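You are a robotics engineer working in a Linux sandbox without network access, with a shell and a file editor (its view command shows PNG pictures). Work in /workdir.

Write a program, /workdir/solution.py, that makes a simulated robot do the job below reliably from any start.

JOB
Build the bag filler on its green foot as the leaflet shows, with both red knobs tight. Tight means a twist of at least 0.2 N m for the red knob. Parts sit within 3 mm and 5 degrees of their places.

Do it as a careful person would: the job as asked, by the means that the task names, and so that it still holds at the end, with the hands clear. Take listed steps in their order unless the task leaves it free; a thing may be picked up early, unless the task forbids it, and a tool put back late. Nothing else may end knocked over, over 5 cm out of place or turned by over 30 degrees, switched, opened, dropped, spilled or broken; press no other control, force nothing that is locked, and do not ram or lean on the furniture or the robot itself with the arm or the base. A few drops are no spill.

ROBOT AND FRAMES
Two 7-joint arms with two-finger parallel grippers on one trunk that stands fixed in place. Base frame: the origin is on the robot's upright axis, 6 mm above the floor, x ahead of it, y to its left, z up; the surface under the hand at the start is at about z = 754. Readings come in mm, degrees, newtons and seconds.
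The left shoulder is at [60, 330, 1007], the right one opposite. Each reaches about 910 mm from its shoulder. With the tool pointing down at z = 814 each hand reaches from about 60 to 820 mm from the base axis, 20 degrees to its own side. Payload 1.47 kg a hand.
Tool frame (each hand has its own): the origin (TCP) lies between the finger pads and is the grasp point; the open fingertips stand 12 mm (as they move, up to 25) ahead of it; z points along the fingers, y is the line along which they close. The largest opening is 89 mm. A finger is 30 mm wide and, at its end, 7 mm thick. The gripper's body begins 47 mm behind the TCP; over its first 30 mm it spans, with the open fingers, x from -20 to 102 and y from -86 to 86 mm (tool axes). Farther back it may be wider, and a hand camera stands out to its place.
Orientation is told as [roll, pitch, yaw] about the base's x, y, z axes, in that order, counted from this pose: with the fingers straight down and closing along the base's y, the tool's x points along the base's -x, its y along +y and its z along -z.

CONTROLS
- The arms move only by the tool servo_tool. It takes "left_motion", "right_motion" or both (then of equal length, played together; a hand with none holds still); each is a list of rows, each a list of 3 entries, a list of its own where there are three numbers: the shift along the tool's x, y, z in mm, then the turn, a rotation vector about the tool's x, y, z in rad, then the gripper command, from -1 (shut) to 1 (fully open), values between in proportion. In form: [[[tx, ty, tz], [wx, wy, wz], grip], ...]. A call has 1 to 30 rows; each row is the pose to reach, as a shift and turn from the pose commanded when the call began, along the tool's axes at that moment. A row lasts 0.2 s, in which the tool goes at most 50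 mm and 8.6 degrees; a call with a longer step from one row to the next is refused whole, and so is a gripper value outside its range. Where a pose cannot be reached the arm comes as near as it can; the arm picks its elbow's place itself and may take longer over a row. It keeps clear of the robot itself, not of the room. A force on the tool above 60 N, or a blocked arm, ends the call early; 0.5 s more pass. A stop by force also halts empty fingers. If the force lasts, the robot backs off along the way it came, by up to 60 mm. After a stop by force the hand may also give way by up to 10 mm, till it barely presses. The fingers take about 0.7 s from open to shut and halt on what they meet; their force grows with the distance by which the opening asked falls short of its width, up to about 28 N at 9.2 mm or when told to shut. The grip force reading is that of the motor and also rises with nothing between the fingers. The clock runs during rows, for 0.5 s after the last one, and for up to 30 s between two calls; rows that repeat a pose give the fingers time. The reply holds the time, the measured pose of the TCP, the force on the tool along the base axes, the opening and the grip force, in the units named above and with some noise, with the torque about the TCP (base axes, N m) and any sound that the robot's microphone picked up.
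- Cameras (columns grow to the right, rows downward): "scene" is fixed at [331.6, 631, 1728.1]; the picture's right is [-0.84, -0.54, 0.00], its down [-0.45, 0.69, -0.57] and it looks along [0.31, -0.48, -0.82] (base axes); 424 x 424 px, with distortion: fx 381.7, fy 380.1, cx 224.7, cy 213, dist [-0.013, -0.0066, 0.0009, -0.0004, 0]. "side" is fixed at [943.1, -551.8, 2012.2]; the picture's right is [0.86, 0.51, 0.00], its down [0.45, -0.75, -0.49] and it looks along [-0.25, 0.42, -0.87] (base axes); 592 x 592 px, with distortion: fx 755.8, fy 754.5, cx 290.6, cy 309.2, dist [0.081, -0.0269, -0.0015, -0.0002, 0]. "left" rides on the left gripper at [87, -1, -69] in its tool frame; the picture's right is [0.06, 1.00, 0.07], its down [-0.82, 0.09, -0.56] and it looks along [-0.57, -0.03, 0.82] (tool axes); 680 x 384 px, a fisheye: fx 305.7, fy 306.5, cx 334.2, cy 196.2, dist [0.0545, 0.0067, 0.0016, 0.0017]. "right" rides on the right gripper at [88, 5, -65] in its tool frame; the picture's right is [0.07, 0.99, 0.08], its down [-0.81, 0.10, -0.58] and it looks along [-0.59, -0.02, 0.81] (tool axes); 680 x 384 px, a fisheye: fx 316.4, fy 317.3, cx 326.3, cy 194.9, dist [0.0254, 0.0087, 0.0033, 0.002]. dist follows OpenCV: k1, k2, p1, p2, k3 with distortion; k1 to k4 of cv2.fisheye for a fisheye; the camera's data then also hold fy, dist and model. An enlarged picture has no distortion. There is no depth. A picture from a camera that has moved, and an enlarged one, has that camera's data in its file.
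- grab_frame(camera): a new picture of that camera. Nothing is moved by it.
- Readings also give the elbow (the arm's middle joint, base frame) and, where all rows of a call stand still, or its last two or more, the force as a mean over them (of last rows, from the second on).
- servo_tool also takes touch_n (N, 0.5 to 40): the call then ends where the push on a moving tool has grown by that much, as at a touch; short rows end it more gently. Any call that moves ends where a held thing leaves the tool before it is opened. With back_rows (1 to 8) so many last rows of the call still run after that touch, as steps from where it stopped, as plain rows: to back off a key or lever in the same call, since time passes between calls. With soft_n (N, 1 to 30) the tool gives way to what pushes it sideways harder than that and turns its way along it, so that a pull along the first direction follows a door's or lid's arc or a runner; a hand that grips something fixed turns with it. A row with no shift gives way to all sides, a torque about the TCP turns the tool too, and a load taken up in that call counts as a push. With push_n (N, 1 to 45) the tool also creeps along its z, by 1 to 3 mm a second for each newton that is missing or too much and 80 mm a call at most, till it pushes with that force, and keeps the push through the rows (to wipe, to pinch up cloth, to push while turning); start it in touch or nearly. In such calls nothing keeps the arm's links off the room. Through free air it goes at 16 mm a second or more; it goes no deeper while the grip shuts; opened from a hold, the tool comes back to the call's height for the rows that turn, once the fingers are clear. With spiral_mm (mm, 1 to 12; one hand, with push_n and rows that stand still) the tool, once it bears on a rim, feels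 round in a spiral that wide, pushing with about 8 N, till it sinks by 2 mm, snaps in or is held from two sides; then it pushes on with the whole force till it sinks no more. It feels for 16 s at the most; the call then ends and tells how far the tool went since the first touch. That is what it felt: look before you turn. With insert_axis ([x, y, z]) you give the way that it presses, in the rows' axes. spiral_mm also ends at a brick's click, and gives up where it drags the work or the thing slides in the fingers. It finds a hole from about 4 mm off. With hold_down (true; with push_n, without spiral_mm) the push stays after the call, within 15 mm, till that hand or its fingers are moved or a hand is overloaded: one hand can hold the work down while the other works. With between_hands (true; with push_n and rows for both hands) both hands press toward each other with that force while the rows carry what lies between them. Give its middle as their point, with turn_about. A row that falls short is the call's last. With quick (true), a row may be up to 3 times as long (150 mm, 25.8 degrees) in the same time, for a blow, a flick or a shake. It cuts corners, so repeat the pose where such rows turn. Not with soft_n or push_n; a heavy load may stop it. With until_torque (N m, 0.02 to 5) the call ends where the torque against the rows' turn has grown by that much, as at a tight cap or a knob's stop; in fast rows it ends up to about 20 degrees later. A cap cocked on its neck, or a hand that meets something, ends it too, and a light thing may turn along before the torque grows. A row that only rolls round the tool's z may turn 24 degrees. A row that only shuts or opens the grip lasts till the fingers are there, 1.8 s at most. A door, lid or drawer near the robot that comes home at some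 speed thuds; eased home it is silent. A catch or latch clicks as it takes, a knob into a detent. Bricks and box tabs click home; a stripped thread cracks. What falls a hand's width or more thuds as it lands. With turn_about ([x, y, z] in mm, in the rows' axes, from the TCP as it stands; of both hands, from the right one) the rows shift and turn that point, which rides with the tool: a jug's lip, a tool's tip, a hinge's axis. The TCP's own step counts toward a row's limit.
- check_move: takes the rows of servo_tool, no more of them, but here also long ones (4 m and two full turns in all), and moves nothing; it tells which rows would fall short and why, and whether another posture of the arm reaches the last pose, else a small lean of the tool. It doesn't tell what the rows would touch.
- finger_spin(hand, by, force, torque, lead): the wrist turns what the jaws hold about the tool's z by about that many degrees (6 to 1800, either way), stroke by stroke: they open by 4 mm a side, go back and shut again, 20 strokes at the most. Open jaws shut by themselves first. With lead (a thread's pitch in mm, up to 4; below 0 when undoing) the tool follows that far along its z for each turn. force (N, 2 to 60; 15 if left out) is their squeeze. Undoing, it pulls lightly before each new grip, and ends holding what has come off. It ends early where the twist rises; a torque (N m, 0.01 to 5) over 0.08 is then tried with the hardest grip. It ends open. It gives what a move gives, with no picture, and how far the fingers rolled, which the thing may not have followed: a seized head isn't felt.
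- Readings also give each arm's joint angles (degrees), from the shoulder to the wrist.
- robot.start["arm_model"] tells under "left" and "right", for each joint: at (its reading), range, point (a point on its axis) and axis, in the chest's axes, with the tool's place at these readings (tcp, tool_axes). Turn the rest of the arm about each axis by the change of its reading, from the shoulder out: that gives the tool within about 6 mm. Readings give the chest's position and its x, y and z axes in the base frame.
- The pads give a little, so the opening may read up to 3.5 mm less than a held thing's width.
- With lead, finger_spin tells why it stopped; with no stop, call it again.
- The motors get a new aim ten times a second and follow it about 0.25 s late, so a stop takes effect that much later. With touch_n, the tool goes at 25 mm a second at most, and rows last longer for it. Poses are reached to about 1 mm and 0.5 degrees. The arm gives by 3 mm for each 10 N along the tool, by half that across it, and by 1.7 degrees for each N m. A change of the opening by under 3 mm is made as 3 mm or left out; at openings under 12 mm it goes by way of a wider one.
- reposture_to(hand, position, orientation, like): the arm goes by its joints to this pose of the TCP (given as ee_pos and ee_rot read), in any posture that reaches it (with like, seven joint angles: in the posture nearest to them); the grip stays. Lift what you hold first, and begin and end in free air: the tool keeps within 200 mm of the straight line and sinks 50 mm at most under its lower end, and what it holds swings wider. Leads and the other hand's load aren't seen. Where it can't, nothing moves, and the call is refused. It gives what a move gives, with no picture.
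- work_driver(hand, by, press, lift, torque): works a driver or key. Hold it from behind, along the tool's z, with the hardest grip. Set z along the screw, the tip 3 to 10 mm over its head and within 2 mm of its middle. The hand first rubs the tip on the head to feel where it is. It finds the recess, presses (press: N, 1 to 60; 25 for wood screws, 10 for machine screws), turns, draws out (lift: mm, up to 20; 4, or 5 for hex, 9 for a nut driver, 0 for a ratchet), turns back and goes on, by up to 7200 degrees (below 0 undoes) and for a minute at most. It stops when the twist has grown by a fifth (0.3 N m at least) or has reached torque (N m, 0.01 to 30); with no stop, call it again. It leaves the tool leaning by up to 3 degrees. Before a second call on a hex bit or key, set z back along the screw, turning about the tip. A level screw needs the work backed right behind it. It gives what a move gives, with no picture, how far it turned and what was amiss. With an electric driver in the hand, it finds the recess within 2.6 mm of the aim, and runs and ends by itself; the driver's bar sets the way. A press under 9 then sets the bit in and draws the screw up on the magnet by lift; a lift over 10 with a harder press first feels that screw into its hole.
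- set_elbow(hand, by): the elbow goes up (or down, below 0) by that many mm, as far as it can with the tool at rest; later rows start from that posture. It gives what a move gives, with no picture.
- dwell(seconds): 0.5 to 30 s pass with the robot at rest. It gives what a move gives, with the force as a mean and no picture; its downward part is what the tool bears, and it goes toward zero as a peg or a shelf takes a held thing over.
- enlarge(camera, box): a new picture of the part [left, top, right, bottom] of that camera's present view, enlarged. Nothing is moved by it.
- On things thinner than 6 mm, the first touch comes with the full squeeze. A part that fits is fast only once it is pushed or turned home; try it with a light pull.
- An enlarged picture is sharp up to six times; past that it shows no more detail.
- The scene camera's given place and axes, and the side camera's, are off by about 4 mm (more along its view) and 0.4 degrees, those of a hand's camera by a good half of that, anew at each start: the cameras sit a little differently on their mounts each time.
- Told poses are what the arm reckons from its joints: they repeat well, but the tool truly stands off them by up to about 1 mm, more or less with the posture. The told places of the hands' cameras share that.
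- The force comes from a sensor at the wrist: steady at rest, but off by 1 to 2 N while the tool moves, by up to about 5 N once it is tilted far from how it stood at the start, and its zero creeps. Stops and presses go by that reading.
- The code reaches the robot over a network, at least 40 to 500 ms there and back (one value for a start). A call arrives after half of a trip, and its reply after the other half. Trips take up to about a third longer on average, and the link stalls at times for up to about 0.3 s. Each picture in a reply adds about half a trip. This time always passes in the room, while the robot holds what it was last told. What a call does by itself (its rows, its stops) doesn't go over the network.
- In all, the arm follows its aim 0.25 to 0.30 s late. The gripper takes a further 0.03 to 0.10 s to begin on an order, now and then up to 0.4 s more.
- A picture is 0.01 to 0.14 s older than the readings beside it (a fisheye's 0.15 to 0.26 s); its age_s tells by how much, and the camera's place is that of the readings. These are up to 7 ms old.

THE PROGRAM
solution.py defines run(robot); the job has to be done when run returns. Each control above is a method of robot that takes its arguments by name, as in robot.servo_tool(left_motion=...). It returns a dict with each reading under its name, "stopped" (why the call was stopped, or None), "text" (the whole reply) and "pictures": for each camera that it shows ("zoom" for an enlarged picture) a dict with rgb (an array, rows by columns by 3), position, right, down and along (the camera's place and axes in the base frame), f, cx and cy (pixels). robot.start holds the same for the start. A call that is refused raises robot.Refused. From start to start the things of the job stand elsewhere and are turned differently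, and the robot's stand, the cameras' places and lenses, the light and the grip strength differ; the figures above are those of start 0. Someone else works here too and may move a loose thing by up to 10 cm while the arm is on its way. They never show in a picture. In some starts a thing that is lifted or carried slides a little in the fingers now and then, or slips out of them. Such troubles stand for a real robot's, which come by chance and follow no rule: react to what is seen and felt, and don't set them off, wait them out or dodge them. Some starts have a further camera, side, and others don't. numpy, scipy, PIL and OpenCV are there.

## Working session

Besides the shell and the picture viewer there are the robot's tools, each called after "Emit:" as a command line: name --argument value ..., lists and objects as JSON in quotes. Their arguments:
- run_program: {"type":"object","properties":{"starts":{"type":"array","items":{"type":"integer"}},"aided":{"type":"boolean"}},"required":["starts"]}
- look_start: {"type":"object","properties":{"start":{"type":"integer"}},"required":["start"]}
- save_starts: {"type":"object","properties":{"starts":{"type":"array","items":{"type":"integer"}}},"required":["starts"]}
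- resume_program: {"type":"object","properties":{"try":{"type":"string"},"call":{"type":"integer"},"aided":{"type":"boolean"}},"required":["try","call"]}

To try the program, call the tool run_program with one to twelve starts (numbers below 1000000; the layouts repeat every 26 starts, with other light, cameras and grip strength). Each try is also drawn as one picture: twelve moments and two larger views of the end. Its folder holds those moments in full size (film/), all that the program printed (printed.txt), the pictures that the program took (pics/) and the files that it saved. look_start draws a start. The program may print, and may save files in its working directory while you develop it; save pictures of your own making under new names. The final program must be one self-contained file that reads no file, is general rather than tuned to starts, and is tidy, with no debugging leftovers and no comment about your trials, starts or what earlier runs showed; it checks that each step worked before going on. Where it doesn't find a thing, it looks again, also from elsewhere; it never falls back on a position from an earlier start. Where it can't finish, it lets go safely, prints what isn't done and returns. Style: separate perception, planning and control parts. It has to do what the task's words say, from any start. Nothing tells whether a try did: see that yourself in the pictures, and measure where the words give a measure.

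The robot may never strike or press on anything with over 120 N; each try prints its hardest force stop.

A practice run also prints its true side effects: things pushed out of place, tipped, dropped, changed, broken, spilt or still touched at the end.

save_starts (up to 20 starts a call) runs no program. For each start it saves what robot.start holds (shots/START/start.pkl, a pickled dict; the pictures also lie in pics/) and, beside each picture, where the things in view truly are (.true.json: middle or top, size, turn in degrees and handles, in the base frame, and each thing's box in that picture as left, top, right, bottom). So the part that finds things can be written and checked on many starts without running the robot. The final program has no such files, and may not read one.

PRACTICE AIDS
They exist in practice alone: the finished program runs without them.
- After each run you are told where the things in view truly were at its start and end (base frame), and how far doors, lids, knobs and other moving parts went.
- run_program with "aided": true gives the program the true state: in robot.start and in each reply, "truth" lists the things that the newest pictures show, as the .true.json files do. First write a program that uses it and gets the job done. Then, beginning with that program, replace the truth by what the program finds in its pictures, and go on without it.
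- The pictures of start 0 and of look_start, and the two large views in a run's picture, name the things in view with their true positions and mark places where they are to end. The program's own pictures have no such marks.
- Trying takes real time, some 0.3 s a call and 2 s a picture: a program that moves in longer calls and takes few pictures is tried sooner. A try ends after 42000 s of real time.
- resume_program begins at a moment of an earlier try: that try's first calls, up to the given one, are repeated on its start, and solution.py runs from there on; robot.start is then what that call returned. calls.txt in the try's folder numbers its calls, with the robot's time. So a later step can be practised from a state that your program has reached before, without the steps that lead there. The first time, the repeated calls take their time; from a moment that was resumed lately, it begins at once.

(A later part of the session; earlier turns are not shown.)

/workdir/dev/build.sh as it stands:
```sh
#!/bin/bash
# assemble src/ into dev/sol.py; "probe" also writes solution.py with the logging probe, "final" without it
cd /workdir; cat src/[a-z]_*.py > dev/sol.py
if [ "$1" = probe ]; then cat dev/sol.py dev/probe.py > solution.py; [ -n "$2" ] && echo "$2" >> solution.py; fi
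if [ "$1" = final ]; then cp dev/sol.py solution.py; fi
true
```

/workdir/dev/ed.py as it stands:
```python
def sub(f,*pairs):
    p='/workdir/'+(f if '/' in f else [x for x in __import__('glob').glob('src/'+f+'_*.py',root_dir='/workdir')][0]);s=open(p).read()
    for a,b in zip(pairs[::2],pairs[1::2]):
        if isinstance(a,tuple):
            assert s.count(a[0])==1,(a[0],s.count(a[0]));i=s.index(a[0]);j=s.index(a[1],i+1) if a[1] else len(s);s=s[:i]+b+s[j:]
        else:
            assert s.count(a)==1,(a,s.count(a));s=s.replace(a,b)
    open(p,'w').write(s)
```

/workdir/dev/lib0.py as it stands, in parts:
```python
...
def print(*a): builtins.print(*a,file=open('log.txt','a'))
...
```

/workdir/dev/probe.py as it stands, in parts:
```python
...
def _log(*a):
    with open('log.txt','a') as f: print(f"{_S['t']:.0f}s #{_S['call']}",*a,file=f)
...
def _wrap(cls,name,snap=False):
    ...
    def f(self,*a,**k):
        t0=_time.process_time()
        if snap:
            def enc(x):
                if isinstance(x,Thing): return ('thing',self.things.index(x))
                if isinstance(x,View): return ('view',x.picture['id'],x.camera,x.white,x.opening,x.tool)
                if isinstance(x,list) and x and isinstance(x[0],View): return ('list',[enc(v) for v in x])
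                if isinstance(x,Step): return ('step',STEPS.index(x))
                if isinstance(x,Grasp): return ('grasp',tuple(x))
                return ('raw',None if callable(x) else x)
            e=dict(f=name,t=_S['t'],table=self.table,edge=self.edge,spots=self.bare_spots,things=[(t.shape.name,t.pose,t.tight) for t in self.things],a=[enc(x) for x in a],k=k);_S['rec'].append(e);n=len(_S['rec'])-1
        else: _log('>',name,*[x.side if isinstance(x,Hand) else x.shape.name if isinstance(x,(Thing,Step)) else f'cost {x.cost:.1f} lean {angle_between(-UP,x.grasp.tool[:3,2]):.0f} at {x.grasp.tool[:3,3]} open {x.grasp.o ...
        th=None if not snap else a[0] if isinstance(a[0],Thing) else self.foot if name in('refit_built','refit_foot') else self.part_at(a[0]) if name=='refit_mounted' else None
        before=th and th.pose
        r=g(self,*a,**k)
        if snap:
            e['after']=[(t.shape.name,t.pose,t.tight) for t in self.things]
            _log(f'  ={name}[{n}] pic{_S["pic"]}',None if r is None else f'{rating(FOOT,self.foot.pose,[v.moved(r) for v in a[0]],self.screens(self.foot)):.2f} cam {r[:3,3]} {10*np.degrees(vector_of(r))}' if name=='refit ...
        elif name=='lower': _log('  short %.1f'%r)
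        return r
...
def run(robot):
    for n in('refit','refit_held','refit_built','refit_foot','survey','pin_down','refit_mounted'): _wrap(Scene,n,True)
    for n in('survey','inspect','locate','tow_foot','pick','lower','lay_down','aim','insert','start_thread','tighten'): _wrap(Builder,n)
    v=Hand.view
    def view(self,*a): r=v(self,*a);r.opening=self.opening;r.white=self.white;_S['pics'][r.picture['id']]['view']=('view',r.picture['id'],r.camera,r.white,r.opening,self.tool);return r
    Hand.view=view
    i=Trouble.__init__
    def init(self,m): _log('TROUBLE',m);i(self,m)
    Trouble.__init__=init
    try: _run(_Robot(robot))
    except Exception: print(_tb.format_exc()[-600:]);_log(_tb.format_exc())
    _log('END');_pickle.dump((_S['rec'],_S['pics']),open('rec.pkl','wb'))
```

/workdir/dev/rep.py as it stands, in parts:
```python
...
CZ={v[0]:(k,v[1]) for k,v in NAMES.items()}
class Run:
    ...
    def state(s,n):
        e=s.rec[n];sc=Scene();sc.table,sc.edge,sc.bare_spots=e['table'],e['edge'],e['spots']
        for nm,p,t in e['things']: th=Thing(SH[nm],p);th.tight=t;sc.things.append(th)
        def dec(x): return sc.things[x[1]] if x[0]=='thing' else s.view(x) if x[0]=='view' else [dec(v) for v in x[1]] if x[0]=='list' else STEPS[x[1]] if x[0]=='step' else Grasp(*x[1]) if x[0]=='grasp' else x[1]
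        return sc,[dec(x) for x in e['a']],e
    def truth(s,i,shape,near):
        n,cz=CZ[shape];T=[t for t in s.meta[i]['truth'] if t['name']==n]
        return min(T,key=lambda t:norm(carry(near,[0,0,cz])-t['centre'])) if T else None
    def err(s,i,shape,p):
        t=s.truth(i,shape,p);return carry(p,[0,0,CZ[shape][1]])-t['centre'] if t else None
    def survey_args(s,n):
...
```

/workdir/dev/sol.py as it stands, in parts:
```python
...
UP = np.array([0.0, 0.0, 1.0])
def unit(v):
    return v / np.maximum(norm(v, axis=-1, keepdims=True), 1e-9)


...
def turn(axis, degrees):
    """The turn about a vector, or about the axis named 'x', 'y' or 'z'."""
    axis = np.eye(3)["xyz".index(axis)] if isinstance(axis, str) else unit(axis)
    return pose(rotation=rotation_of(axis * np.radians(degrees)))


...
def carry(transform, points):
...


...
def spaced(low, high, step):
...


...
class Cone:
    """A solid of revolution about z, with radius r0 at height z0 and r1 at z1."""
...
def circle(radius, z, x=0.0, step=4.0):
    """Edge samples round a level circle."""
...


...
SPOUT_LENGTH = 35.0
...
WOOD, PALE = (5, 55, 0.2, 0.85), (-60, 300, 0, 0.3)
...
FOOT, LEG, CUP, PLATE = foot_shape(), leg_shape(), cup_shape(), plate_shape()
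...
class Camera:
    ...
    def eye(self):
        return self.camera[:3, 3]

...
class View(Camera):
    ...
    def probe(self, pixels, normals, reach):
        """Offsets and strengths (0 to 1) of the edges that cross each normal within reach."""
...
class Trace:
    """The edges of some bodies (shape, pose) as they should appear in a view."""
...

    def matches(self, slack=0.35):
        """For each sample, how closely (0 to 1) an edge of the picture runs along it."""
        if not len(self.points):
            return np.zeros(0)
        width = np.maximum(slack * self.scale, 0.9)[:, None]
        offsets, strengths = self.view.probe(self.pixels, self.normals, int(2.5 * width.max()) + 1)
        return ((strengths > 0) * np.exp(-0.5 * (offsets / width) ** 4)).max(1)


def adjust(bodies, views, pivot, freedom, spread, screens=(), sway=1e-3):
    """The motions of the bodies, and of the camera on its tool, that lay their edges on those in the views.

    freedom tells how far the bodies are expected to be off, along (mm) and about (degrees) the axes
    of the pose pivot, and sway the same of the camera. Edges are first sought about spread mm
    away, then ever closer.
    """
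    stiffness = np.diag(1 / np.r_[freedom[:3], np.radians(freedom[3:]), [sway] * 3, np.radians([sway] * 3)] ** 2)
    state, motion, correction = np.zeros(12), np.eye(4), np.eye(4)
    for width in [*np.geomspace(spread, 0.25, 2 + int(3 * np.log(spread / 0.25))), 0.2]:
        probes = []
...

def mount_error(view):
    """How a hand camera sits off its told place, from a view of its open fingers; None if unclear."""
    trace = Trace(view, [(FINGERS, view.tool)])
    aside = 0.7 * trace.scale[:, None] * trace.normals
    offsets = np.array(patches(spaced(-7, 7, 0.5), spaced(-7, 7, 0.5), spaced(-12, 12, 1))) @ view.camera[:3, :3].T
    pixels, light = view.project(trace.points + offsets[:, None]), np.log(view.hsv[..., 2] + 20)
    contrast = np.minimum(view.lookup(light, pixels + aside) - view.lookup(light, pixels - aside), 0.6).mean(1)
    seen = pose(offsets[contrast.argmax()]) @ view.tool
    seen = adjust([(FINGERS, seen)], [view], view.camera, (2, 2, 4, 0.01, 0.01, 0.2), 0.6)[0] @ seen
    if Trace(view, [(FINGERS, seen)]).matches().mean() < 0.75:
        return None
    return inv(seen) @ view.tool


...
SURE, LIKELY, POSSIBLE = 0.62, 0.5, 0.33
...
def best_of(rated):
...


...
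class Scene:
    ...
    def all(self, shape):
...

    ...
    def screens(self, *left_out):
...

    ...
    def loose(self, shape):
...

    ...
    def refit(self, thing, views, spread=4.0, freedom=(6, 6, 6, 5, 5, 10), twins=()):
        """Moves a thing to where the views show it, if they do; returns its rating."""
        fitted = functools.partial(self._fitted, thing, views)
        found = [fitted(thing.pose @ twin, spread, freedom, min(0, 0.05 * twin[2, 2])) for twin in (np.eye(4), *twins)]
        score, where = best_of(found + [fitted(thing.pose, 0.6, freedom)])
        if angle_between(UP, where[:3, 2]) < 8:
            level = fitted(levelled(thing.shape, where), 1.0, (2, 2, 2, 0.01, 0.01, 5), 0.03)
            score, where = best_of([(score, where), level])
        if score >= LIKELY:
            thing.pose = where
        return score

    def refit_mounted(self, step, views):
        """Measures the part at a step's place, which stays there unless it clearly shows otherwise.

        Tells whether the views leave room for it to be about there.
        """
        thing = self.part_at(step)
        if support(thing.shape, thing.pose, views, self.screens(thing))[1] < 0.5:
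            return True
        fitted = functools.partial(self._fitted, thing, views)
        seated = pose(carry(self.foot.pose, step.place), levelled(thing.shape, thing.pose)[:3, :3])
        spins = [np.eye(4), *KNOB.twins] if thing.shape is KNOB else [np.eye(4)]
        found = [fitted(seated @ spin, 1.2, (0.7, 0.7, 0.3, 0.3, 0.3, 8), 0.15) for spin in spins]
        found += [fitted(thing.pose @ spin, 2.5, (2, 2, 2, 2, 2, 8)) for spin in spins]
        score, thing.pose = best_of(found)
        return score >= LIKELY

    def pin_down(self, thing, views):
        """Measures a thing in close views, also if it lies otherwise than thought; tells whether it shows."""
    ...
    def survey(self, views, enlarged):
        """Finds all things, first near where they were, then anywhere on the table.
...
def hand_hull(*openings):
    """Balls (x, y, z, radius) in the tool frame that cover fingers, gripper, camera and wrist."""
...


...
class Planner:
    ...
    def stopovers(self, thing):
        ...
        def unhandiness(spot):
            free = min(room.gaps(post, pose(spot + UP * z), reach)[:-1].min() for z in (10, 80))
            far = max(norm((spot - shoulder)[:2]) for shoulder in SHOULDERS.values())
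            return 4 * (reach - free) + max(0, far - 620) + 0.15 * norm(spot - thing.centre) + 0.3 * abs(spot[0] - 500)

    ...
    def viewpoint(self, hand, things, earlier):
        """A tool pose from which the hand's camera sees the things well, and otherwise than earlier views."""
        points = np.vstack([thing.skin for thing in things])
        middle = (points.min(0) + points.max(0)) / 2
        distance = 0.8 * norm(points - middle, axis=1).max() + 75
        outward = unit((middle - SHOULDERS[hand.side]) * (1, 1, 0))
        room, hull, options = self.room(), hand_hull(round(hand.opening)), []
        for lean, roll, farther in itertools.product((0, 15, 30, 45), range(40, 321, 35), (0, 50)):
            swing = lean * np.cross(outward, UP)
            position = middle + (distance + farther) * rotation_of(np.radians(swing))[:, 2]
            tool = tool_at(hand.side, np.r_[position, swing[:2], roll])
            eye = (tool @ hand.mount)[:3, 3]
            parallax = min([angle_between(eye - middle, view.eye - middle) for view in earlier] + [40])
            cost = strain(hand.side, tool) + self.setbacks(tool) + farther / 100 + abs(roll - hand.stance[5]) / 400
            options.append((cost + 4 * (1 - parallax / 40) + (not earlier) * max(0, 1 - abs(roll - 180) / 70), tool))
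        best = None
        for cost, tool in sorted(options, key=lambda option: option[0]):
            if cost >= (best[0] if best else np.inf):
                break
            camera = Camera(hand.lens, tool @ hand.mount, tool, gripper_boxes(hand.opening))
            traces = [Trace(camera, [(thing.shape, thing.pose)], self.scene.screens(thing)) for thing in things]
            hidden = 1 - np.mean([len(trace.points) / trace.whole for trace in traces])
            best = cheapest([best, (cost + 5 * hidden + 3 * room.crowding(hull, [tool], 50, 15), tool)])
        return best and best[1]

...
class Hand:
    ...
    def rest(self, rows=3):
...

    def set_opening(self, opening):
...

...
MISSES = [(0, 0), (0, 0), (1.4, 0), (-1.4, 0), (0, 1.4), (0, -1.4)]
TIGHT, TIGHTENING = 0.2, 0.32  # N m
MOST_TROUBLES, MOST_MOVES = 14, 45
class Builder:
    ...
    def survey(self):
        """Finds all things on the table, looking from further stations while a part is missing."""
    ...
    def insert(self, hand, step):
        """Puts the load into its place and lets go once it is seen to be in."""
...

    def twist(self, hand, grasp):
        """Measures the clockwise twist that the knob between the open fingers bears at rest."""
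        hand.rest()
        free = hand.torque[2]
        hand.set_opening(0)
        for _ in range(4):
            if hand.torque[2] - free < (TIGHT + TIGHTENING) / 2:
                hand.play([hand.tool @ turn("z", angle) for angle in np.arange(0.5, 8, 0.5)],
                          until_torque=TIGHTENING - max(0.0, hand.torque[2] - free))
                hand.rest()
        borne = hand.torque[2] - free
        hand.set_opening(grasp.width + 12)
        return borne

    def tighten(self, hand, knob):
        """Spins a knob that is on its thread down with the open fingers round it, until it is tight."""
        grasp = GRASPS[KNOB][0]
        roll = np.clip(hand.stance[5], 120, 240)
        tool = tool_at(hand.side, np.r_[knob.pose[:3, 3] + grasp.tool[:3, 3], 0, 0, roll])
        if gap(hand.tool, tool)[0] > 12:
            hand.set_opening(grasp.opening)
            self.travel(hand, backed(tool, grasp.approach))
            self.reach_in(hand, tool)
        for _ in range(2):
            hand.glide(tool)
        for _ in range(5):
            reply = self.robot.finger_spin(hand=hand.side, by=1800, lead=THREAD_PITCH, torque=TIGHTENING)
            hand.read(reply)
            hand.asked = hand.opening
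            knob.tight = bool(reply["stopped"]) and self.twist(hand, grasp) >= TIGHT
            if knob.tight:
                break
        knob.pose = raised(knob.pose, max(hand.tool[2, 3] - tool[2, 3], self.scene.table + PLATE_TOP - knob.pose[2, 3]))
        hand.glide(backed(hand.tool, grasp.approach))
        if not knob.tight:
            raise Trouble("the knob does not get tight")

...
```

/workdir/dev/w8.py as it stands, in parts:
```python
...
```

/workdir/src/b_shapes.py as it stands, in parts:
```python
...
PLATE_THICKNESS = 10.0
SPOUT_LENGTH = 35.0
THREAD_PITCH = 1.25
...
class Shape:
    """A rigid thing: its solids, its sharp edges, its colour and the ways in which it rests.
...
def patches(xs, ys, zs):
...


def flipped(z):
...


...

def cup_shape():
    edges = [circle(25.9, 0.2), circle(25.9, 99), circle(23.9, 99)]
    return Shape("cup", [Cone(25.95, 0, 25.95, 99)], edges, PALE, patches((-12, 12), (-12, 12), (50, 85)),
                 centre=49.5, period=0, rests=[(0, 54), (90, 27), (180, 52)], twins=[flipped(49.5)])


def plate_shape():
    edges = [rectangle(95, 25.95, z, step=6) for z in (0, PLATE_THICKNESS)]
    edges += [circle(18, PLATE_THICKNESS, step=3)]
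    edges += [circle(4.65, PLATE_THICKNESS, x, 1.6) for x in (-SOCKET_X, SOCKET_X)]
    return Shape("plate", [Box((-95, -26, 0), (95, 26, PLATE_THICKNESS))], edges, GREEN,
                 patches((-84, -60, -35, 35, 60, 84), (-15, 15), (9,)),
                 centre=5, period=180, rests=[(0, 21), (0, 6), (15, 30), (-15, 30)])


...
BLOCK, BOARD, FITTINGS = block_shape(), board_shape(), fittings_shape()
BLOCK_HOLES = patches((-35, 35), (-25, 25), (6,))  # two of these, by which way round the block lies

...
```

View /workdir/dev/z.jpg

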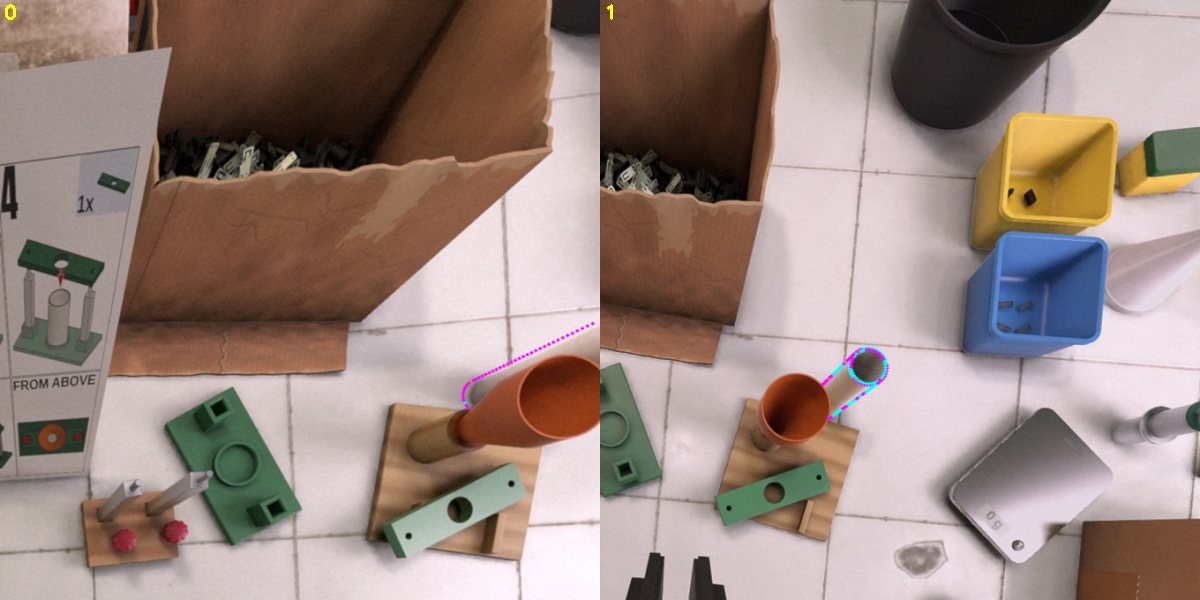

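```bash
cd /workdir && cat > /tmp/e.py <<'EOF'
import sys;sys.path.insert(0,'/workdir/dev')
from ed import sub
sub('b','SPOUT_LENGTH = 35.0','CUP_HEIGHT, SPOUT_LENGTH = 99.0, 35.0',
('def cup_shape','def plate_shape'),'''def cup_shape():
    edges = [circle(25.9, 0.2), circle(25.9, CUP_HEIGHT), circle(23.9, CUP_HEIGHT)]
    return Shape("cup", [Cone(25.95, 0, 25.95, CUP_HEIGHT)], edges, PALE, patches((-12, 12), (-12, 12), (50, 85)),
                 centre=CUP_HEIGHT / 2, period=0, rests=[(0, 54), (90, 27), (180, 52)])


''','BLOCK_HOLES =','CUP_ENDS = [np.eye(4), flipped(CUP_HEIGHT / 2)]\nBLOCK_HOLES =')
sub('c',('    def matches(','\n\ndef adjust'),'''    def matches(self):
        """For each sample, how closely (0 to 1) an edge of the picture runs along it.

        From afar the camera's aim is less sure, so there the trace may shift a little as a whole.
        """
        if not len(self.points):
            return np.zeros(0)
        width = np.maximum(0.35 * self.scale, 0.9)[:, None]
        play = max(0.0, norm(self.points.mean(0) - self.view.eye) - 330) / 80 * self.scale.mean()
        shifts = np.array(list(itertools.product(np.r_[0, spaced(-play, play, width.mean())], repeat=2)))
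        offsets, strengths = self.view.probe(self.pixels, self.normals, int(2.5 * width.max() + play) + 1)
        offsets = offsets - (shifts @ self.normals.T)[..., None]
        return max(((strengths > 0) * np.exp(-0.5 * (offsets / width) ** 4)).max(2), key=np.sum)
''',
'def mount_error(view):','''def mouth_slant(where, eye):
    """How squarely (-1 to 1) the open end of the cup at a pose faces an eye."""
    return unit(carry(inv(where), eye) - UP * CUP_HEIGHT)[2]


def mouth_evidence(where, views, screens=()):
    """How clearly the cup's inner rim shows at the end where a pose has it; below 0 if at the other end."""
    total = 0.0
    for view, (sign, end) in itertools.product(views, zip((1, -1), CUP_ENDS)):
        trace = Trace(view, [(CUP, where @ end)], screens)
        rim = norm(carry(inv(where), trace.points)[:, :2], axis=1) < 25
        total += sign * max(0.0, mouth_slant(where @ end, view.eye) - 0.25) * (trace.matches()[rim] - 0.4).sum()
    return total


def mount_error(view):''')
sub('d',', freedom, min(0, 0.05 * twin[2, 2]))',', freedom)',
'''        return score >= LIKELY

    def refit_held''','''        self._find_mouth(thing, views)
        return score >= LIKELY

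    def _find_mouth(self, thing, views):
        if thing.shape is CUP and mouth_evidence(thing.pose, views, self.screens(thing)) < -1:
            thing.pose = thing.pose @ CUP_ENDS[1]

    def refit_held''',
'''        score, thing.pose = best_of(found)
''','''        score, thing.pose = best_of(found)
        if self.loose(PLATE):
            self._find_mouth(thing, views)
''')
sub('e',('        room, hull, options = self.room(), hand_hull(round','            position = middle'),'''        cup = things[0].pose if things[0].shape is CUP else None
        bearings = [outward] + ([cup[:3, 2], -cup[:3, 2]] if cup is not None and abs(cup[2, 2]) < 0.5 else [])
        room, hull, options = self.room(), hand_hull(round(hand.opening)), []
        for bearing, lean, roll, farther in itertools.product(bearings, (0, 15, 30, 45), range(40, 321, 35), (0, 50)):
            swing = lean * np.cross(bearing, UP)
''','''            options.append((cost + 4 * (1 - parallax''','''            if cup is not None:
                cost += 15 * max(0, 0.55 - max(mouth_slant(cup @ end, eye) for end in CUP_ENDS))
            options.append((cost + 4 * (1 - parallax''',
'''            return 4 * (reach - free) + max(0, far - 620) + 0.15 * norm(spot - thing.centre) + 0.3 * abs(spot[0] - 500)''',
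'''            brink = max(0, 170 - carry(inv(self.scene.edge), spot)[0])
            return 4 * (reach - free) + max(0, far - 620) + 2 * brink + 0.15 * norm(spot - thing.centre)''')
sub('f',('    def twist(','    def tighten('),'''    def twist(self, hand, grasp):
        """Turns the knob between the open fingers on in small steps; returns the most twist that it bore at rest."""
        hand.rest()
        free, borne = hand.torque[2], 0.0
        hand.set_opening(0)
        for number in range(20):
            if borne >= FIRM or (number >= 6 and borne < SEATED / 2):
                break
            hand.play([hand.tool @ turn("z", 1.5)] * 3)
            borne = max(borne, hand.torque[2] - free)
        hand.set_opening(grasp.width + 12)
        return borne

''','torque=TIGHTENING)','torque=SEATED)',
'self.twist(hand, grasp) >= TIGHT','self.twist(hand, grasp) >= 1.25 * TIGHT',
'for _ in range(5):\n            reply','for _ in range(6):\n            reply',
'TIGHT, TIGHTENING = 0.2, 0.32  # N m','SEATED, TIGHT, FIRM = 0.12, 0.2, 0.34  # N m: twists at which a knob bears on the plate, is tight, is left')
sub('dev/probe.py',"elif name=='lower': _log('  short %.1f'%r)","elif name in('lower','twist'): _log('  %s %.2f'%(name,r))","'start_thread','tighten')","'start_thread','tighten','twist')")
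EOF
python /tmp/e.py && dev/build.sh probe "MOST_TROUBLES=4" && cd dev && python w8.py && cat > w9.py <<'EOF'
from rep import *
np.set_printoptions(legacy='1.25')
for d in sorted(glob.glob('/workdir/runs/012*')):
    R=Run(os.path.basename(d));o=[]
    for n,e in enumerate(R.rec):
        if e['f']=='pin_down' and e['things'][e['a'][0][1]][0]=='cup' or e['f']=='refit_mounted' and e['a'][0][1]==2 and len(o)<5:
            sc,a,e=R.state(n);c=sc.all(CUP)[0];p=e['after'][sc.things.index(c)][1]
            o.append((a[1][1].id,round(mouth_evidence(p,a[1],sc.screens(c)),1)))
    print(d[-8:],o)
    sc,V,enl=R.survey_args(0);t0=time.time();sc.survey(V,enl);print('  ',round(time.time()-t0),'s',len(R.used),[(t.shape.name[:4],round(norm(R.err(V[1].id,t.shape,t.pose)),1)) for t in sc.things if t.shape in CZ and R.truth(V[1].id,t.shape,t.pose)])
EOF
python w9.py
```

```text
0.52 [ 705.54 -451.96  763.4 ]
0.23 [ 752.33 -424.02  779.1 ]
0.12 [ 698.38 -478.48  773.99]
0.24 [ 721.26 -463.76  759.38]
0.57 [ 709.82 -457.02  756.35]
[ 715.23 -459.53  753.56] [array([0.67, 0.27]), array([0.54, 0.84]), array([0., 0.]), array([0.54, 0.89]), array([0.98, 0.05]), array([0.63, 0.84])]
[(array([ 710.28, -455.49,  765.18]), 0.92), (array([ 758.03, -438.73,  765.18]), 0.43), (array([ 707.49, -483.05,  765.18]), 0.72), (array([ 721.71, -488.64,  765.18]), 0.83)]
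[(array([ 710.28, -452.7 ,  765.18]), 0.51), (array([ 746.85, -488.64,  765.18]), 0.27), (array([ 671.17, -480.26,  765.18]), 0.22), (array([ 777.84, -447.11,  765.18]), 0.2)]
2_start0 [(73, 26.1), (79, 29.0), (87, 7.0), (100, 5.7), (108, 7.4)]
   33 s 12 [('foot', 1.1), ('hopp', 1.6), ('plat', 1.4), ('leg ', 1.0), ('knob', 1.7), ('knob', 1.5), ('leg', 1.9), ('leg', 2.3), ('hopp', 1.9), ('cup', 1.4)]
_start10 [(66, 0.0), (72, 0.0), (78, 20.8), (86, 6.6), (99, 7.2)]
   35 s 8 [('foot', 3.0), ('hopp', 2.8), ('plat', 2.3), ('leg ', 2.6), ('knob', 2.5), ('knob', 1.5), ('leg', 1.8), ('leg', 1.8), ('hopp', 2.5), ('cup', 2.6)]
_start16 [(48, 22.3), (54, 20.4), (62, 6.8), (75, 6.8), (83, 6.4)]
   26 s 3 [('foot', 3.1), ('hopp', 2.0), ('plat', 3.3), ('leg ', 2.7), ('knob', 2.7), ('knob', 1.6), ('leg', 1.3), ('leg', 0.8), ('hopp', 1.5), ('cup', 2.6)]
2_start5 [(38, 25.9), (44, 29.3), (52, 6.8), (65, 6.1), (73, 5.8)]
   21 s 3 [('foot', 0.9), ('hopp', 2.5), ('plat', 1.2), ('leg ', 1.5), ('knob', 1.2), ('knob', 1.1), ('leg', 0.9), ('leg', 0.4), ('hopp', 3.3), ('cup', 4.1)]
2_start7 [(120, -25.8), (126, 0.0), (148, 0.0), (154, -16.4), (158, -19.0)]
   27 s 8 [('foot', 1.1), ('hopp', 4.1), ('plat', 0.5), ('leg ', 0.9), ('knob', 0.7), ('knob', 1.1), ('leg', 1.9), ('leg', 1.7), ('hopp', 2.6), ('cup', 4.8)]
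```

```bash
cd /workdir && wc -l src/*.py && cat src/f_control.py
```

```text
  201 src/a_geometry.py
  181 src/b_shapes.py
  336 src/c_vision.py
  302 src/d_scene.py
  382 src/e_planning.py
  493 src/f_control.py
 1895 total
# =============================================================================================
# Control: one hand
# =============================================================================================


class Trouble(Exception):
    """Something did not go as planned."""


class Hand:
    """An arm with its gripper and camera. hold is the pose of its load in the tool frame."""

    def __init__(self, robot, side):
        self.robot, self.side, self.sign = robot, side, 1 if side == "left" else -1
        self.load = self.hold = self.grasp = None
        self.read(robot.start)
        self.asked = self.opening
        self.lens = robot.grab_frame(camera=side)["pictures"][side]
        self.mount = inv(self.tool) @ camera_pose(self.lens)
        self.mount_error, self.white, self.calibrated = np.eye(4), np.ones(3), False

    def read(self, reply):
        rotation = Rotation.from_euler("xyz", reply[f"{self.side}_ee_rot"], degrees=True).as_matrix()
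        self.tool = pose(reply[f"{self.side}_ee_pos"], rotation) @ DOWN
        self.opening = reply[f"{self.side}_gripper_width"]
        self.force = np.array(reply[f"{self.side}_contact_force"])
        self.torque = np.array(reply[f"{self.side}_wrist_torque"])
        self.stance = stance_of(self.side, self.tool)
        by_joint = 180 + self.sign * reply[f"{self.side}_joint angles"][6]
        self.stance[5] = by_joint + wrapped(self.stance[5] - by_joint)
        if self.load:
            self.load.pose = self.tool @ self.hold
            if self.opening < max(self.grasp.width - 7, 0.5):
                name, self.load = self.load.shape.name, None
                raise Trouble(f"the {name} slipped out of the fingers")

    def play(self, poses, **options):
        """Moves through tool poses, one a row; returns why it was stopped, or None.

        Rows count from the measured pose, so what the arm has fallen short of its aim is made up.
        """
        start, grip = self.tool, float(np.clip(2 * self.asked / FULL_OPENING - 1, -1, 1))
        while poses:
            batch = list(itertools.takewhile(lambda where: gap(start, where)[1] < 140, poses[:30]))
            moves = [inv(start) @ where for where in batch]
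            rows = [[move[:3, 3].tolist(), vector_of(move).tolist(), grip] for move in moves]
            reply = self.robot.servo_tool(**{f"{self.side}_motion": rows}, **options)
            self.read(reply)
            if reply["stopped"]:
                return reply["stopped"]
            start, poses = batch[-1], poses[len(batch):]
        return None

    def glide(self, goal, step=12.0, **options):
        """Moves straight to a goal, step mm a row; returns why it was stopped, or None.

        The wrist sticks over very small turns, so a shift of the load's lower end stands in for those.
        """
        if gap(self.tool, goal)[1] < 0.5:
            end = self.hold[:3, 3] if self.load else np.zeros(3)
            goal = pose(carry(goal, end) - carry(self.tool, end)) @ self.tool
        distance, angle = gap(self.tool, goal)
        rows = int(max(distance / step, angle / 4)) + 1
        return self.play([between(self.tool, goal, (row + 1) / rows) for row in range(rows)] + [goal], **options)

    def rest(self, rows=3):
        self.play([self.tool] * rows)

    def set_opening(self, opening):
        if abs(opening - self.asked) > 1:
            self.asked = opening
            self.rest(2)

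    def take(self, thing, grasp, planned):
        """Shuts the fingers on a thing that lies as grasp says from the tool pose planned."""
        off = inv(self.tool) @ planned
        self.set_opening(0)
        if not max(grasp.width - 4.5, 0.5) < self.opening < grasp.width + 5:
            found = self.opening
            self.set_opening(grasp.opening)
            raise Trouble(f"the fingers closed to {found:.0f} mm on the {thing.shape.name}")
        centred = pose(off[:3, 3] * (1, 0, 1), rotation_of(vector_of(off) * (0, 1, 0)))
        self.load, self.grasp, self.hold = thing, grasp, centred @ inv(planned) @ thing.pose

    def release(self):
        """Opens the fingers and draws them back from the load."""
        self.load = None
        self.set_opening(self.grasp.opening)
        self.glide(backed(self.tool, self.grasp.approach))

    def picture(self, points=None):
        """A new picture: the whole one, or an enlarged one of the part that shows the points."""
        if points is None:
            return self.robot.grab_frame(camera=self.side)["pictures"][self.side]
        camera = Camera(self.lens, self.tool @ self.mount, self.tool, [])
        pixels = np.clip(camera.project(points), 0, camera.size)
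        half = np.clip(np.ptp(pixels, axis=0).max() / 2 + 22, 40, camera.size[1] / 2)
        middle = np.clip((pixels.min(0) + pixels.max(0)) / 2, half, camera.size - half)
        box = [int(value) for value in (*(middle - half), *(middle + half))]
        return self.robot.enlarge(camera=self.side, box=box)["pictures"]["zoom"]

    def view(self, points=None):
        """A new picture as a view. Edges right beside the pads are left out, as they mirror them."""
        return View(self.picture(points), self.tool, gripper_boxes(self.opening - 2.5), self.white).moved(self.mount_error)

    def calibrate(self):
        """Learns the camera's colour cast from the table, and its true place from the fingers."""
        self.white = white_of(self.picture()["rgb"])
        self.set_opening(FULL_OPENING)
        fingers = self.picture(carry(self.tool, FINGERS.edges[:, :3]))
        error = mount_error(View(fingers, self.tool, [], self.white))
        if error is not None:
            self.mount_error, self.calibrated = error, True


# =============================================================================================
# Control: the job
# =============================================================================================

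# Pairs of a far and a near station from which the hands look over the table:
# x, y to the hand's own side, and the camera's forward lean.
OVERVIEWS = [((565, 200, 2), (440, 220, 0)), ((600, 340, 10), (440, 170, 8))]
OVERVIEW_HEIGHT = 1090.0
HOVER = 22.0
# Sideways offsets that are tried when a part does not go in where it was aimed.
MISSES = [(0, 0), (0, 0), (1.4, 0), (-1.4, 0), (0, 1.4), (0, -1.4)]
SEATED, TIGHT, FIRM = 0.12, 0.2, 0.34  # N m: twists at which a knob bears on the plate, is tight, is left
MOST_TROUBLES, MOST_MOVES = 14, 45


class Builder:
    """Works through the leaflet's steps, looking before and after each."""

    def __init__(self, robot):
        self.robot, self.scene = robot, Scene()
        self.planner = Planner(self.scene)
        self.hands = {side: Hand(robot, side) for side in SHOULDERS}
        self.working = self.station = None

    # ----- moving about

    def travel(self, hand, goal):
        way, self.station = self.planner.way(hand, goal), None
        stopped = hand.play(way + [goal]) if way else "there is no clear way"
        distance, angle = gap(hand.tool, goal)
        if stopped or distance > 15 or angle > 5:
            self.planner.failed.append(goal)
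            raise Trouble(f"the {hand.side} hand did not get to its goal: {stopped or 'it fell short'}")

    def park(self, hand):
        goal = tool_at(hand.side, np.array([390, 400 * hand.sign, OVERVIEW_HEIGHT, 0, 0, 180]))
        if gap(hand.tool, goal)[0] > 20:
            self.travel(hand, goal)

    def use(self, side):
        """The hand of a side, with the other one out of its way."""
        for hand in self.hands.values():
            if hand.side != side:
                self.park(hand)
        self.working = self.hands[side]
        return self.working

    def reach_in(self, hand, tool):
        """Brings the open fingers round a thing, feeling for anything in their way."""
        for distance in (14, 4, 0):
            if hand.glide(backed(tool, distance), 5, touch_n=5):
                self.planner.failed.append(tool)
                raise Trouble("the fingers met something on their way in")

    # ----- looking

    def overlook(self, station):
        """Brings both hands to a station over the table."""
        x, y, forward = station
        for hand in sorted(self.hands.values(), key=lambda hand: hand.sign * hand.tool[1, 3]):
            lean = angle_between(UP, hand.mount[:3, 2]) + forward
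            self.travel(hand, shift(x, y * hand.sign, OVERVIEW_HEIGHT) @ turn("z", 180) @ turn("y", lean) @ DOWN)
            if not hand.calibrated:
                hand.calibrate()
            hand.set_opening(14)
        self.station = station

    def overviews(self, station, points=None):
        if station != self.station:
            self.overlook(station)
        return [hand.view(points) for hand in self.hands.values()]

    def survey(self):
        """Finds all things on the table, looking from further stations while a part is missing."""
        for far, near in OVERVIEWS:

            @functools.lru_cache(maxsize=8)
            def enlarged(area):
                points = patches((area[0] - 40, area[2] + 40), (area[1] - 40, area[3] + 40), self.scene.table + np.r_[0, 120])
                return self.overviews(near if area[0] < 600 else far, points)

            self.scene.survey(self.overviews(far) + self.overviews(near), enlarged)
            missing = [shape.name for shape in self.scene.missing() if shape not in (BLOCK, BOARD)]
            if not missing:
                return
        raise Trouble("not found: " + ", ".join(missing))

    def look_at(self, hand, things):
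        """Two close views of some things, from different sides."""
        hand.set_opening(FULL_OPENING)
        views = []
        while len(views) < 2:
            tool = self.planner.viewpoint(hand, things, views)
            if tool is None:
                raise Trouble(f"the {things[0].shape.name} is too far off for a close look")
            self.travel(hand, tool)
            views.append(hand.view(np.vstack([thing.skin for thing in things])))
        return views

    def locate(self, hand, thing):
        """Measures a loose thing; returns the views that show it."""
        views = self.look_at(hand, [thing])
        if not self.scene.pin_down(thing, views):
            self.scene.forget(thing)
            raise Trouble(f"the {thing.shape.name} is not where it was seen")
        return views

    def inspect(self, hand):
        """Measures the foot and each part on it anew."""
        scene = self.scene
        views = self.look_at(hand, scene.built())
        correction = scene.refit_foot(views)
        if correction is None:
            raise Trouble("the foot is not where it was seen")
        hand.mount_error, views = correction @ hand.mount_error, [view.moved(correction) for view in views]
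        for step in filter(scene.part_at, STEPS):
            part = scene.part_at(step)
            if not scene.refit_mounted(step, views):
                scene.forget(part)
                raise Trouble(f"the {step.name} is not in its place")

    def confirm(self, hand, thing):
        """A new view of a thing, which has to show it where it was measured."""
        view, screens = hand.view(thing.skin), self.scene.screens(thing)
        where = fit(thing.shape, thing.pose, [view], 1.0, (0.6, 0.6, 0.6, 0.3, 0.3, 1), screens)
        if support(thing.shape, where, [view], screens)[0] < 0.4 or not alike(thing.shape, where, thing.pose, 3, 6):
            raise Trouble(f"the {thing.shape.name} has moved")
        return view

    def check_hold(self, hand, also=()):
        """Sees how the load sits in the fingers; returns the view, which also shows some other points."""
        view = hand.view(np.vstack([hand.load.skin, *also]))
        if self.scene.refit_held(hand.load, view, hand.tool, hand.grasp) < POSSIBLE:
            raise Trouble(f"it is unclear how the {hand.load.shape.name} sits in the fingers")
        hand.hold = inv(hand.tool) @ hand.load.pose
        return view

    # ----- handling parts

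    def tow_foot(self, side):
        """Draws the bare foot over the table by one of its sockets."""
        hand, foot = self.use(side), self.scene.foot
        self.inspect(hand)
        tow = self.planner.tow()
        if tow:
            hand = self.use(tow.side)
            hand.set_opening(tow.grasp.opening)
            self.travel(hand, backed(tow.tools[0], tow.grasp.approach))
            self.confirm(hand, foot)
            self.reach_in(hand, tow.tools[0])
            hand.take(foot, tow.grasp, tow.tools[0])
            stopped = hand.play(tow.tools[1:], touch_n=25)
            hand.release()
            foot.pose = levelled(FOOT, foot.pose)
            if stopped:
                self.planner.failed.append(tow.tools[0])
                raise Trouble("the foot did not slide freely")

    def pick(self, hand, thing, transfer, views):
        grasp, relative = transfer.grasp, inv(thing.pose) @ transfer.tool
        hand.set_opening(grasp.opening)
        self.travel(hand, backed(transfer.tool, grasp.approach))
        self.scene.refit(thing, views + [self.confirm(hand, thing)], 1.0, (1, 1, 1, 1, 1, 2))
        tool = thing.pose @ relative
        self.reach_in(hand, tool)
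        hand.take(thing, grasp, tool)
        if hand.glide(self.planner.lifting(hand), 5, touch_n=12):
            self.planner.failed.append(tool)
            hand.glide(tool, 3, touch_n=15)
            hand.release()
            raise Trouble(f"the {thing.shape.name} did not come free")
        self.check_hold(hand)

    def lower(self, hand, seat, depth):
        """Lowers the load by feel toward the tool pose seat; returns how far above it the tool stopped."""
        for height in (depth + 10, depth + 5, depth + 3):
            if hand.glide(raised(seat, height), 4, touch_n=4):
                break
        else:
            hand.glide(raised(seat, -3), 1.3, touch_n=3.5)
        return hand.tool[2, 3] - seat[2, 3]

    def lay_down(self, hand, stopover=None):
        """Sets the load down on a bare part of the table."""
        options = [(0.0, stopover)] if stopover is not None else self.planner.stopovers(hand.load)
        placings = [(cost + fall, self.planner.placing(hand, raised(where, fall)))
                    for cost, where in options for fall in (2, 8)]
        best = cheapest((cost + placing[0], placing[1]) for cost, placing in placings if placing)
        if not best:
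            raise Trouble(f"there is no place to lay the {hand.load.shape.name} down")
        self.travel(hand, raised(best[1], 35))
        self.lower(hand, raised(best[1], -6), 8)
        hand.glide(raised(hand.tool, 0.7))
        hand.release()

    def aim(self, hand, step, roll=None):
        """Holds the load over its place and looks at both; returns the tool pose that seats it."""
        for _ in range(4):
            target = self.scene.target(step)
            placing = self.planner.placing(hand, target, roll)
            if not placing or (step.shape is KNOB and placing[1][2, 2] > -0.97):
                raise Trouble(f"the {step.name} can't be put in as it is held")
            hover = raised(placing[1], step.depth + HOVER)
            place = inv(target) @ placing[1] @ hand.hold
            if max(gap(hand.tool, hover)) > 4:
                self.travel(hand, hover)
            view = self.check_hold(hand, [carry(target, corners(35, 35, step.depth))])
            if self.scene.refit_built(view) < 0.4:
                raise Trouble("the foot is not where it was seen")
            seat = self.scene.target(step) @ place @ inv(hand.hold)
            if max(gap(seat, placing[1])) < 5:
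                return seat
        raise Trouble(f"the {step.name} keeps sliding in the fingers")

    def insert(self, hand, step):
        """Puts the load into its place and lets go once it is seen to be in."""
        for miss in MISSES:
            seat = shift(*miss, 0) @ self.aim(hand, step)
            entered = step.depth - min(6.0, step.depth / 2)
            short = self.lower(hand, seat, step.depth)
            if 1.5 < short < entered:
                hand.glide(raised(hand.tool, -short - 2), 1.3, touch_n=8)
            if short < entered:
                self.check_hold(hand)
                if hand.load.pose[2, 3] - self.scene.target(step)[2, 3] < entered:
                    hand.glide(raised(hand.tool, 0.7))
                    part = hand.load
                    hand.release()
                    part.pose = min(equivalents(part.shape, self.scene.target(step)), key=lambda same: gap(same, part.pose)[1])
                    return
            hand.glide(raised(seat, step.depth + HOVER), 5)
        raise Trouble(f"the {step.name} does not go in")

    def start_thread(self, hand, step):
        """Sets the held knob on its stud and turns it until a light pull shows that the thread has taken."""
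        for miss in MISSES:
            seat = shift(*miss, FREE_THREAD - 0.7) @ self.aim(hand, step, roll=310)
            hand.rest()
            free = hand.force[2]
            if abs(self.lower(hand, seat, 1.0)) < 4:
                axis, start = hand.load.pose[:3, 3], raised(hand.tool, 0.3 * (hand.force[2] - free - 4))
                hand.play([raised(turned_about(axis, turn("z", -angle)) @ start, -THREAD_PITCH * angle / 360)
                           for angle in np.arange(0, hand.stance[5] - 35, 8)], until_torque=TIGHT)
                screwed = raised(hand.tool, 0.3 * (hand.force[2] - free))
                hand.glide(raised(screwed, 2.5), 1)
                hand.rest()
                if hand.force[2] < free - 1.0:
                    hand.glide(screwed, 1)
                    knob, hand.load = hand.load, None
                    hand.set_opening(hand.grasp.width + 12)
                    knob.pose = raised(self.scene.target(step), FREE_THREAD - 1.5)
                    return knob
            hand.glide(raised(hand.tool, HOVER), 5)
        raise Trouble(f"the {step.name} does not take on its thread")

    def twist(self, hand, grasp):
        """Turns the knob between the open fingers on in small steps; returns the most twist that it bore at rest."""
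        hand.rest()
        free, borne = hand.torque[2], 0.0
        hand.set_opening(0)
        for number in range(20):
            if borne >= FIRM or (number >= 6 and borne < SEATED / 2):
                break
            hand.play([hand.tool @ turn("z", 1.5)] * 3)
            borne = max(borne, hand.torque[2] - free)
        hand.set_opening(grasp.width + 12)
        return borne

    def tighten(self, hand, knob):
        """Spins a knob that is on its thread down with the open fingers round it, until it is tight."""
        grasp = GRASPS[KNOB][0]
        roll = np.clip(hand.stance[5], 120, 240)
        tool = tool_at(hand.side, np.r_[knob.pose[:3, 3] + grasp.tool[:3, 3], 0, 0, roll])
        if gap(hand.tool, tool)[0] > 12:
            hand.set_opening(grasp.opening)
            self.travel(hand, backed(tool, grasp.approach))
            self.reach_in(hand, tool)
        for _ in range(2):
            hand.glide(tool)
        for _ in range(6):
            reply = self.robot.finger_spin(hand=hand.side, by=1800, lead=THREAD_PITCH, torque=SEATED)
            hand.read(reply)
            hand.asked = hand.opening
            knob.tight = bool(reply["stopped"]) and self.twist(hand, grasp) >= 1.25 * TIGHT
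            if knob.tight:
                break
        knob.pose = raised(knob.pose, max(hand.tool[2, 3] - tool[2, 3], self.scene.table + PLATE_TOP - knob.pose[2, 3]))
        hand.glide(backed(hand.tool, grasp.approach))
        if not knob.tight:
            raise Trouble("the knob does not get tight")

    # ----- the whole job

    def advance(self):
        """Makes the next move; returns True once a last look has shown that all is done."""
        scene, planner = self.scene, self.planner
        steps = scene.open_steps()
        if not steps:
            self.inspect(self.use(self.working.side))
            return not scene.open_steps()
        step, tow = steps[0], len(scene.built()) == 1 and planner.tow()
        if tow:
            self.tow_foot(tow.side)
        elif scene.part_at(step):
            hand = self.use(planner.nearer_side(scene.part_at(step).centre))
            self.inspect(hand)
            if scene.part_at(step):
                self.tighten(hand, scene.part_at(step))
        else:
            self.bring(step)
        return False

    def bring(self, step):
        """Takes a loose part to its place, or to a stopover on the way there."""
        scene, planner = self.scene, self.planner
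        if not scene.loose(step.shape):
            raise Trouble(f"no {step.shape.name} is at hand")
        thing, sketch = planner.next_transfer(step)
        hand = self.use(sketch.side if sketch else planner.nearer_side(thing.centre))
        self.inspect(hand)
        if scene.open_steps()[0] != step:
            return
        views = self.locate(hand, thing)
        if thing in scene.built():
            return
        plan = planner.transfer(thing, scene.target(step) if thing.shape is step.shape else None, [hand.side])
        if not plan:
            if planner.next_transfer(step)[1]:
                return
            raise Trouble(f"there is no way to take the {thing.shape.name}")
        self.pick(hand, thing, plan, views)
        if plan.stopover is not None:
            self.lay_down(hand, plan.stopover)
        elif step.shape is KNOB:
            self.tighten(hand, self.start_thread(hand, step))
        else:
            self.insert(hand, step)

    def free_hands(self):
        """Lays down what the hands hold and draws them back from whatever is near."""
        for hand in self.hands.values():
            if hand.load:
                self.lay_down(hand)
            hull = hand_hull(round(hand.opening))
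            if self.planner.room().gaps(hull, hand.tool, 20).min() < 15:
                hand.glide(backed(hand.tool, 60))

    def build(self):
        """Builds the filler; returns the names of the steps that could not be done."""
        troubles, surveyed, done = 0, False, False
        for _ in range(MOST_MOVES):
            try:
                if not surveyed:
                    self.free_hands()
                    self.survey()
                    surveyed = True
                done = self.advance()
            except (Trouble, self.robot.Refused) as trouble:
                print(f"Trouble: {trouble}")
                troubles, surveyed = troubles + 1, False
            if done or troubles > MOST_TROUBLES:
                break
        return [] if done else [step.name for step in self.scene.open_steps()] or ["last check"]

    def stand_clear(self):
        try:
            self.free_hands()
            for hand in self.hands.values():
                self.park(hand)
        except (Trouble, self.robot.Refused) as trouble:
            print(f"The hands could not be cleared: {trouble}")


def run(robot):
    builder = Builder(robot)
    undone = builder.build()
    builder.stand_clear()
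    print("Not done: " + ", ".join(undone) if undone else "The bag filler is built and both knobs are tight.")
```

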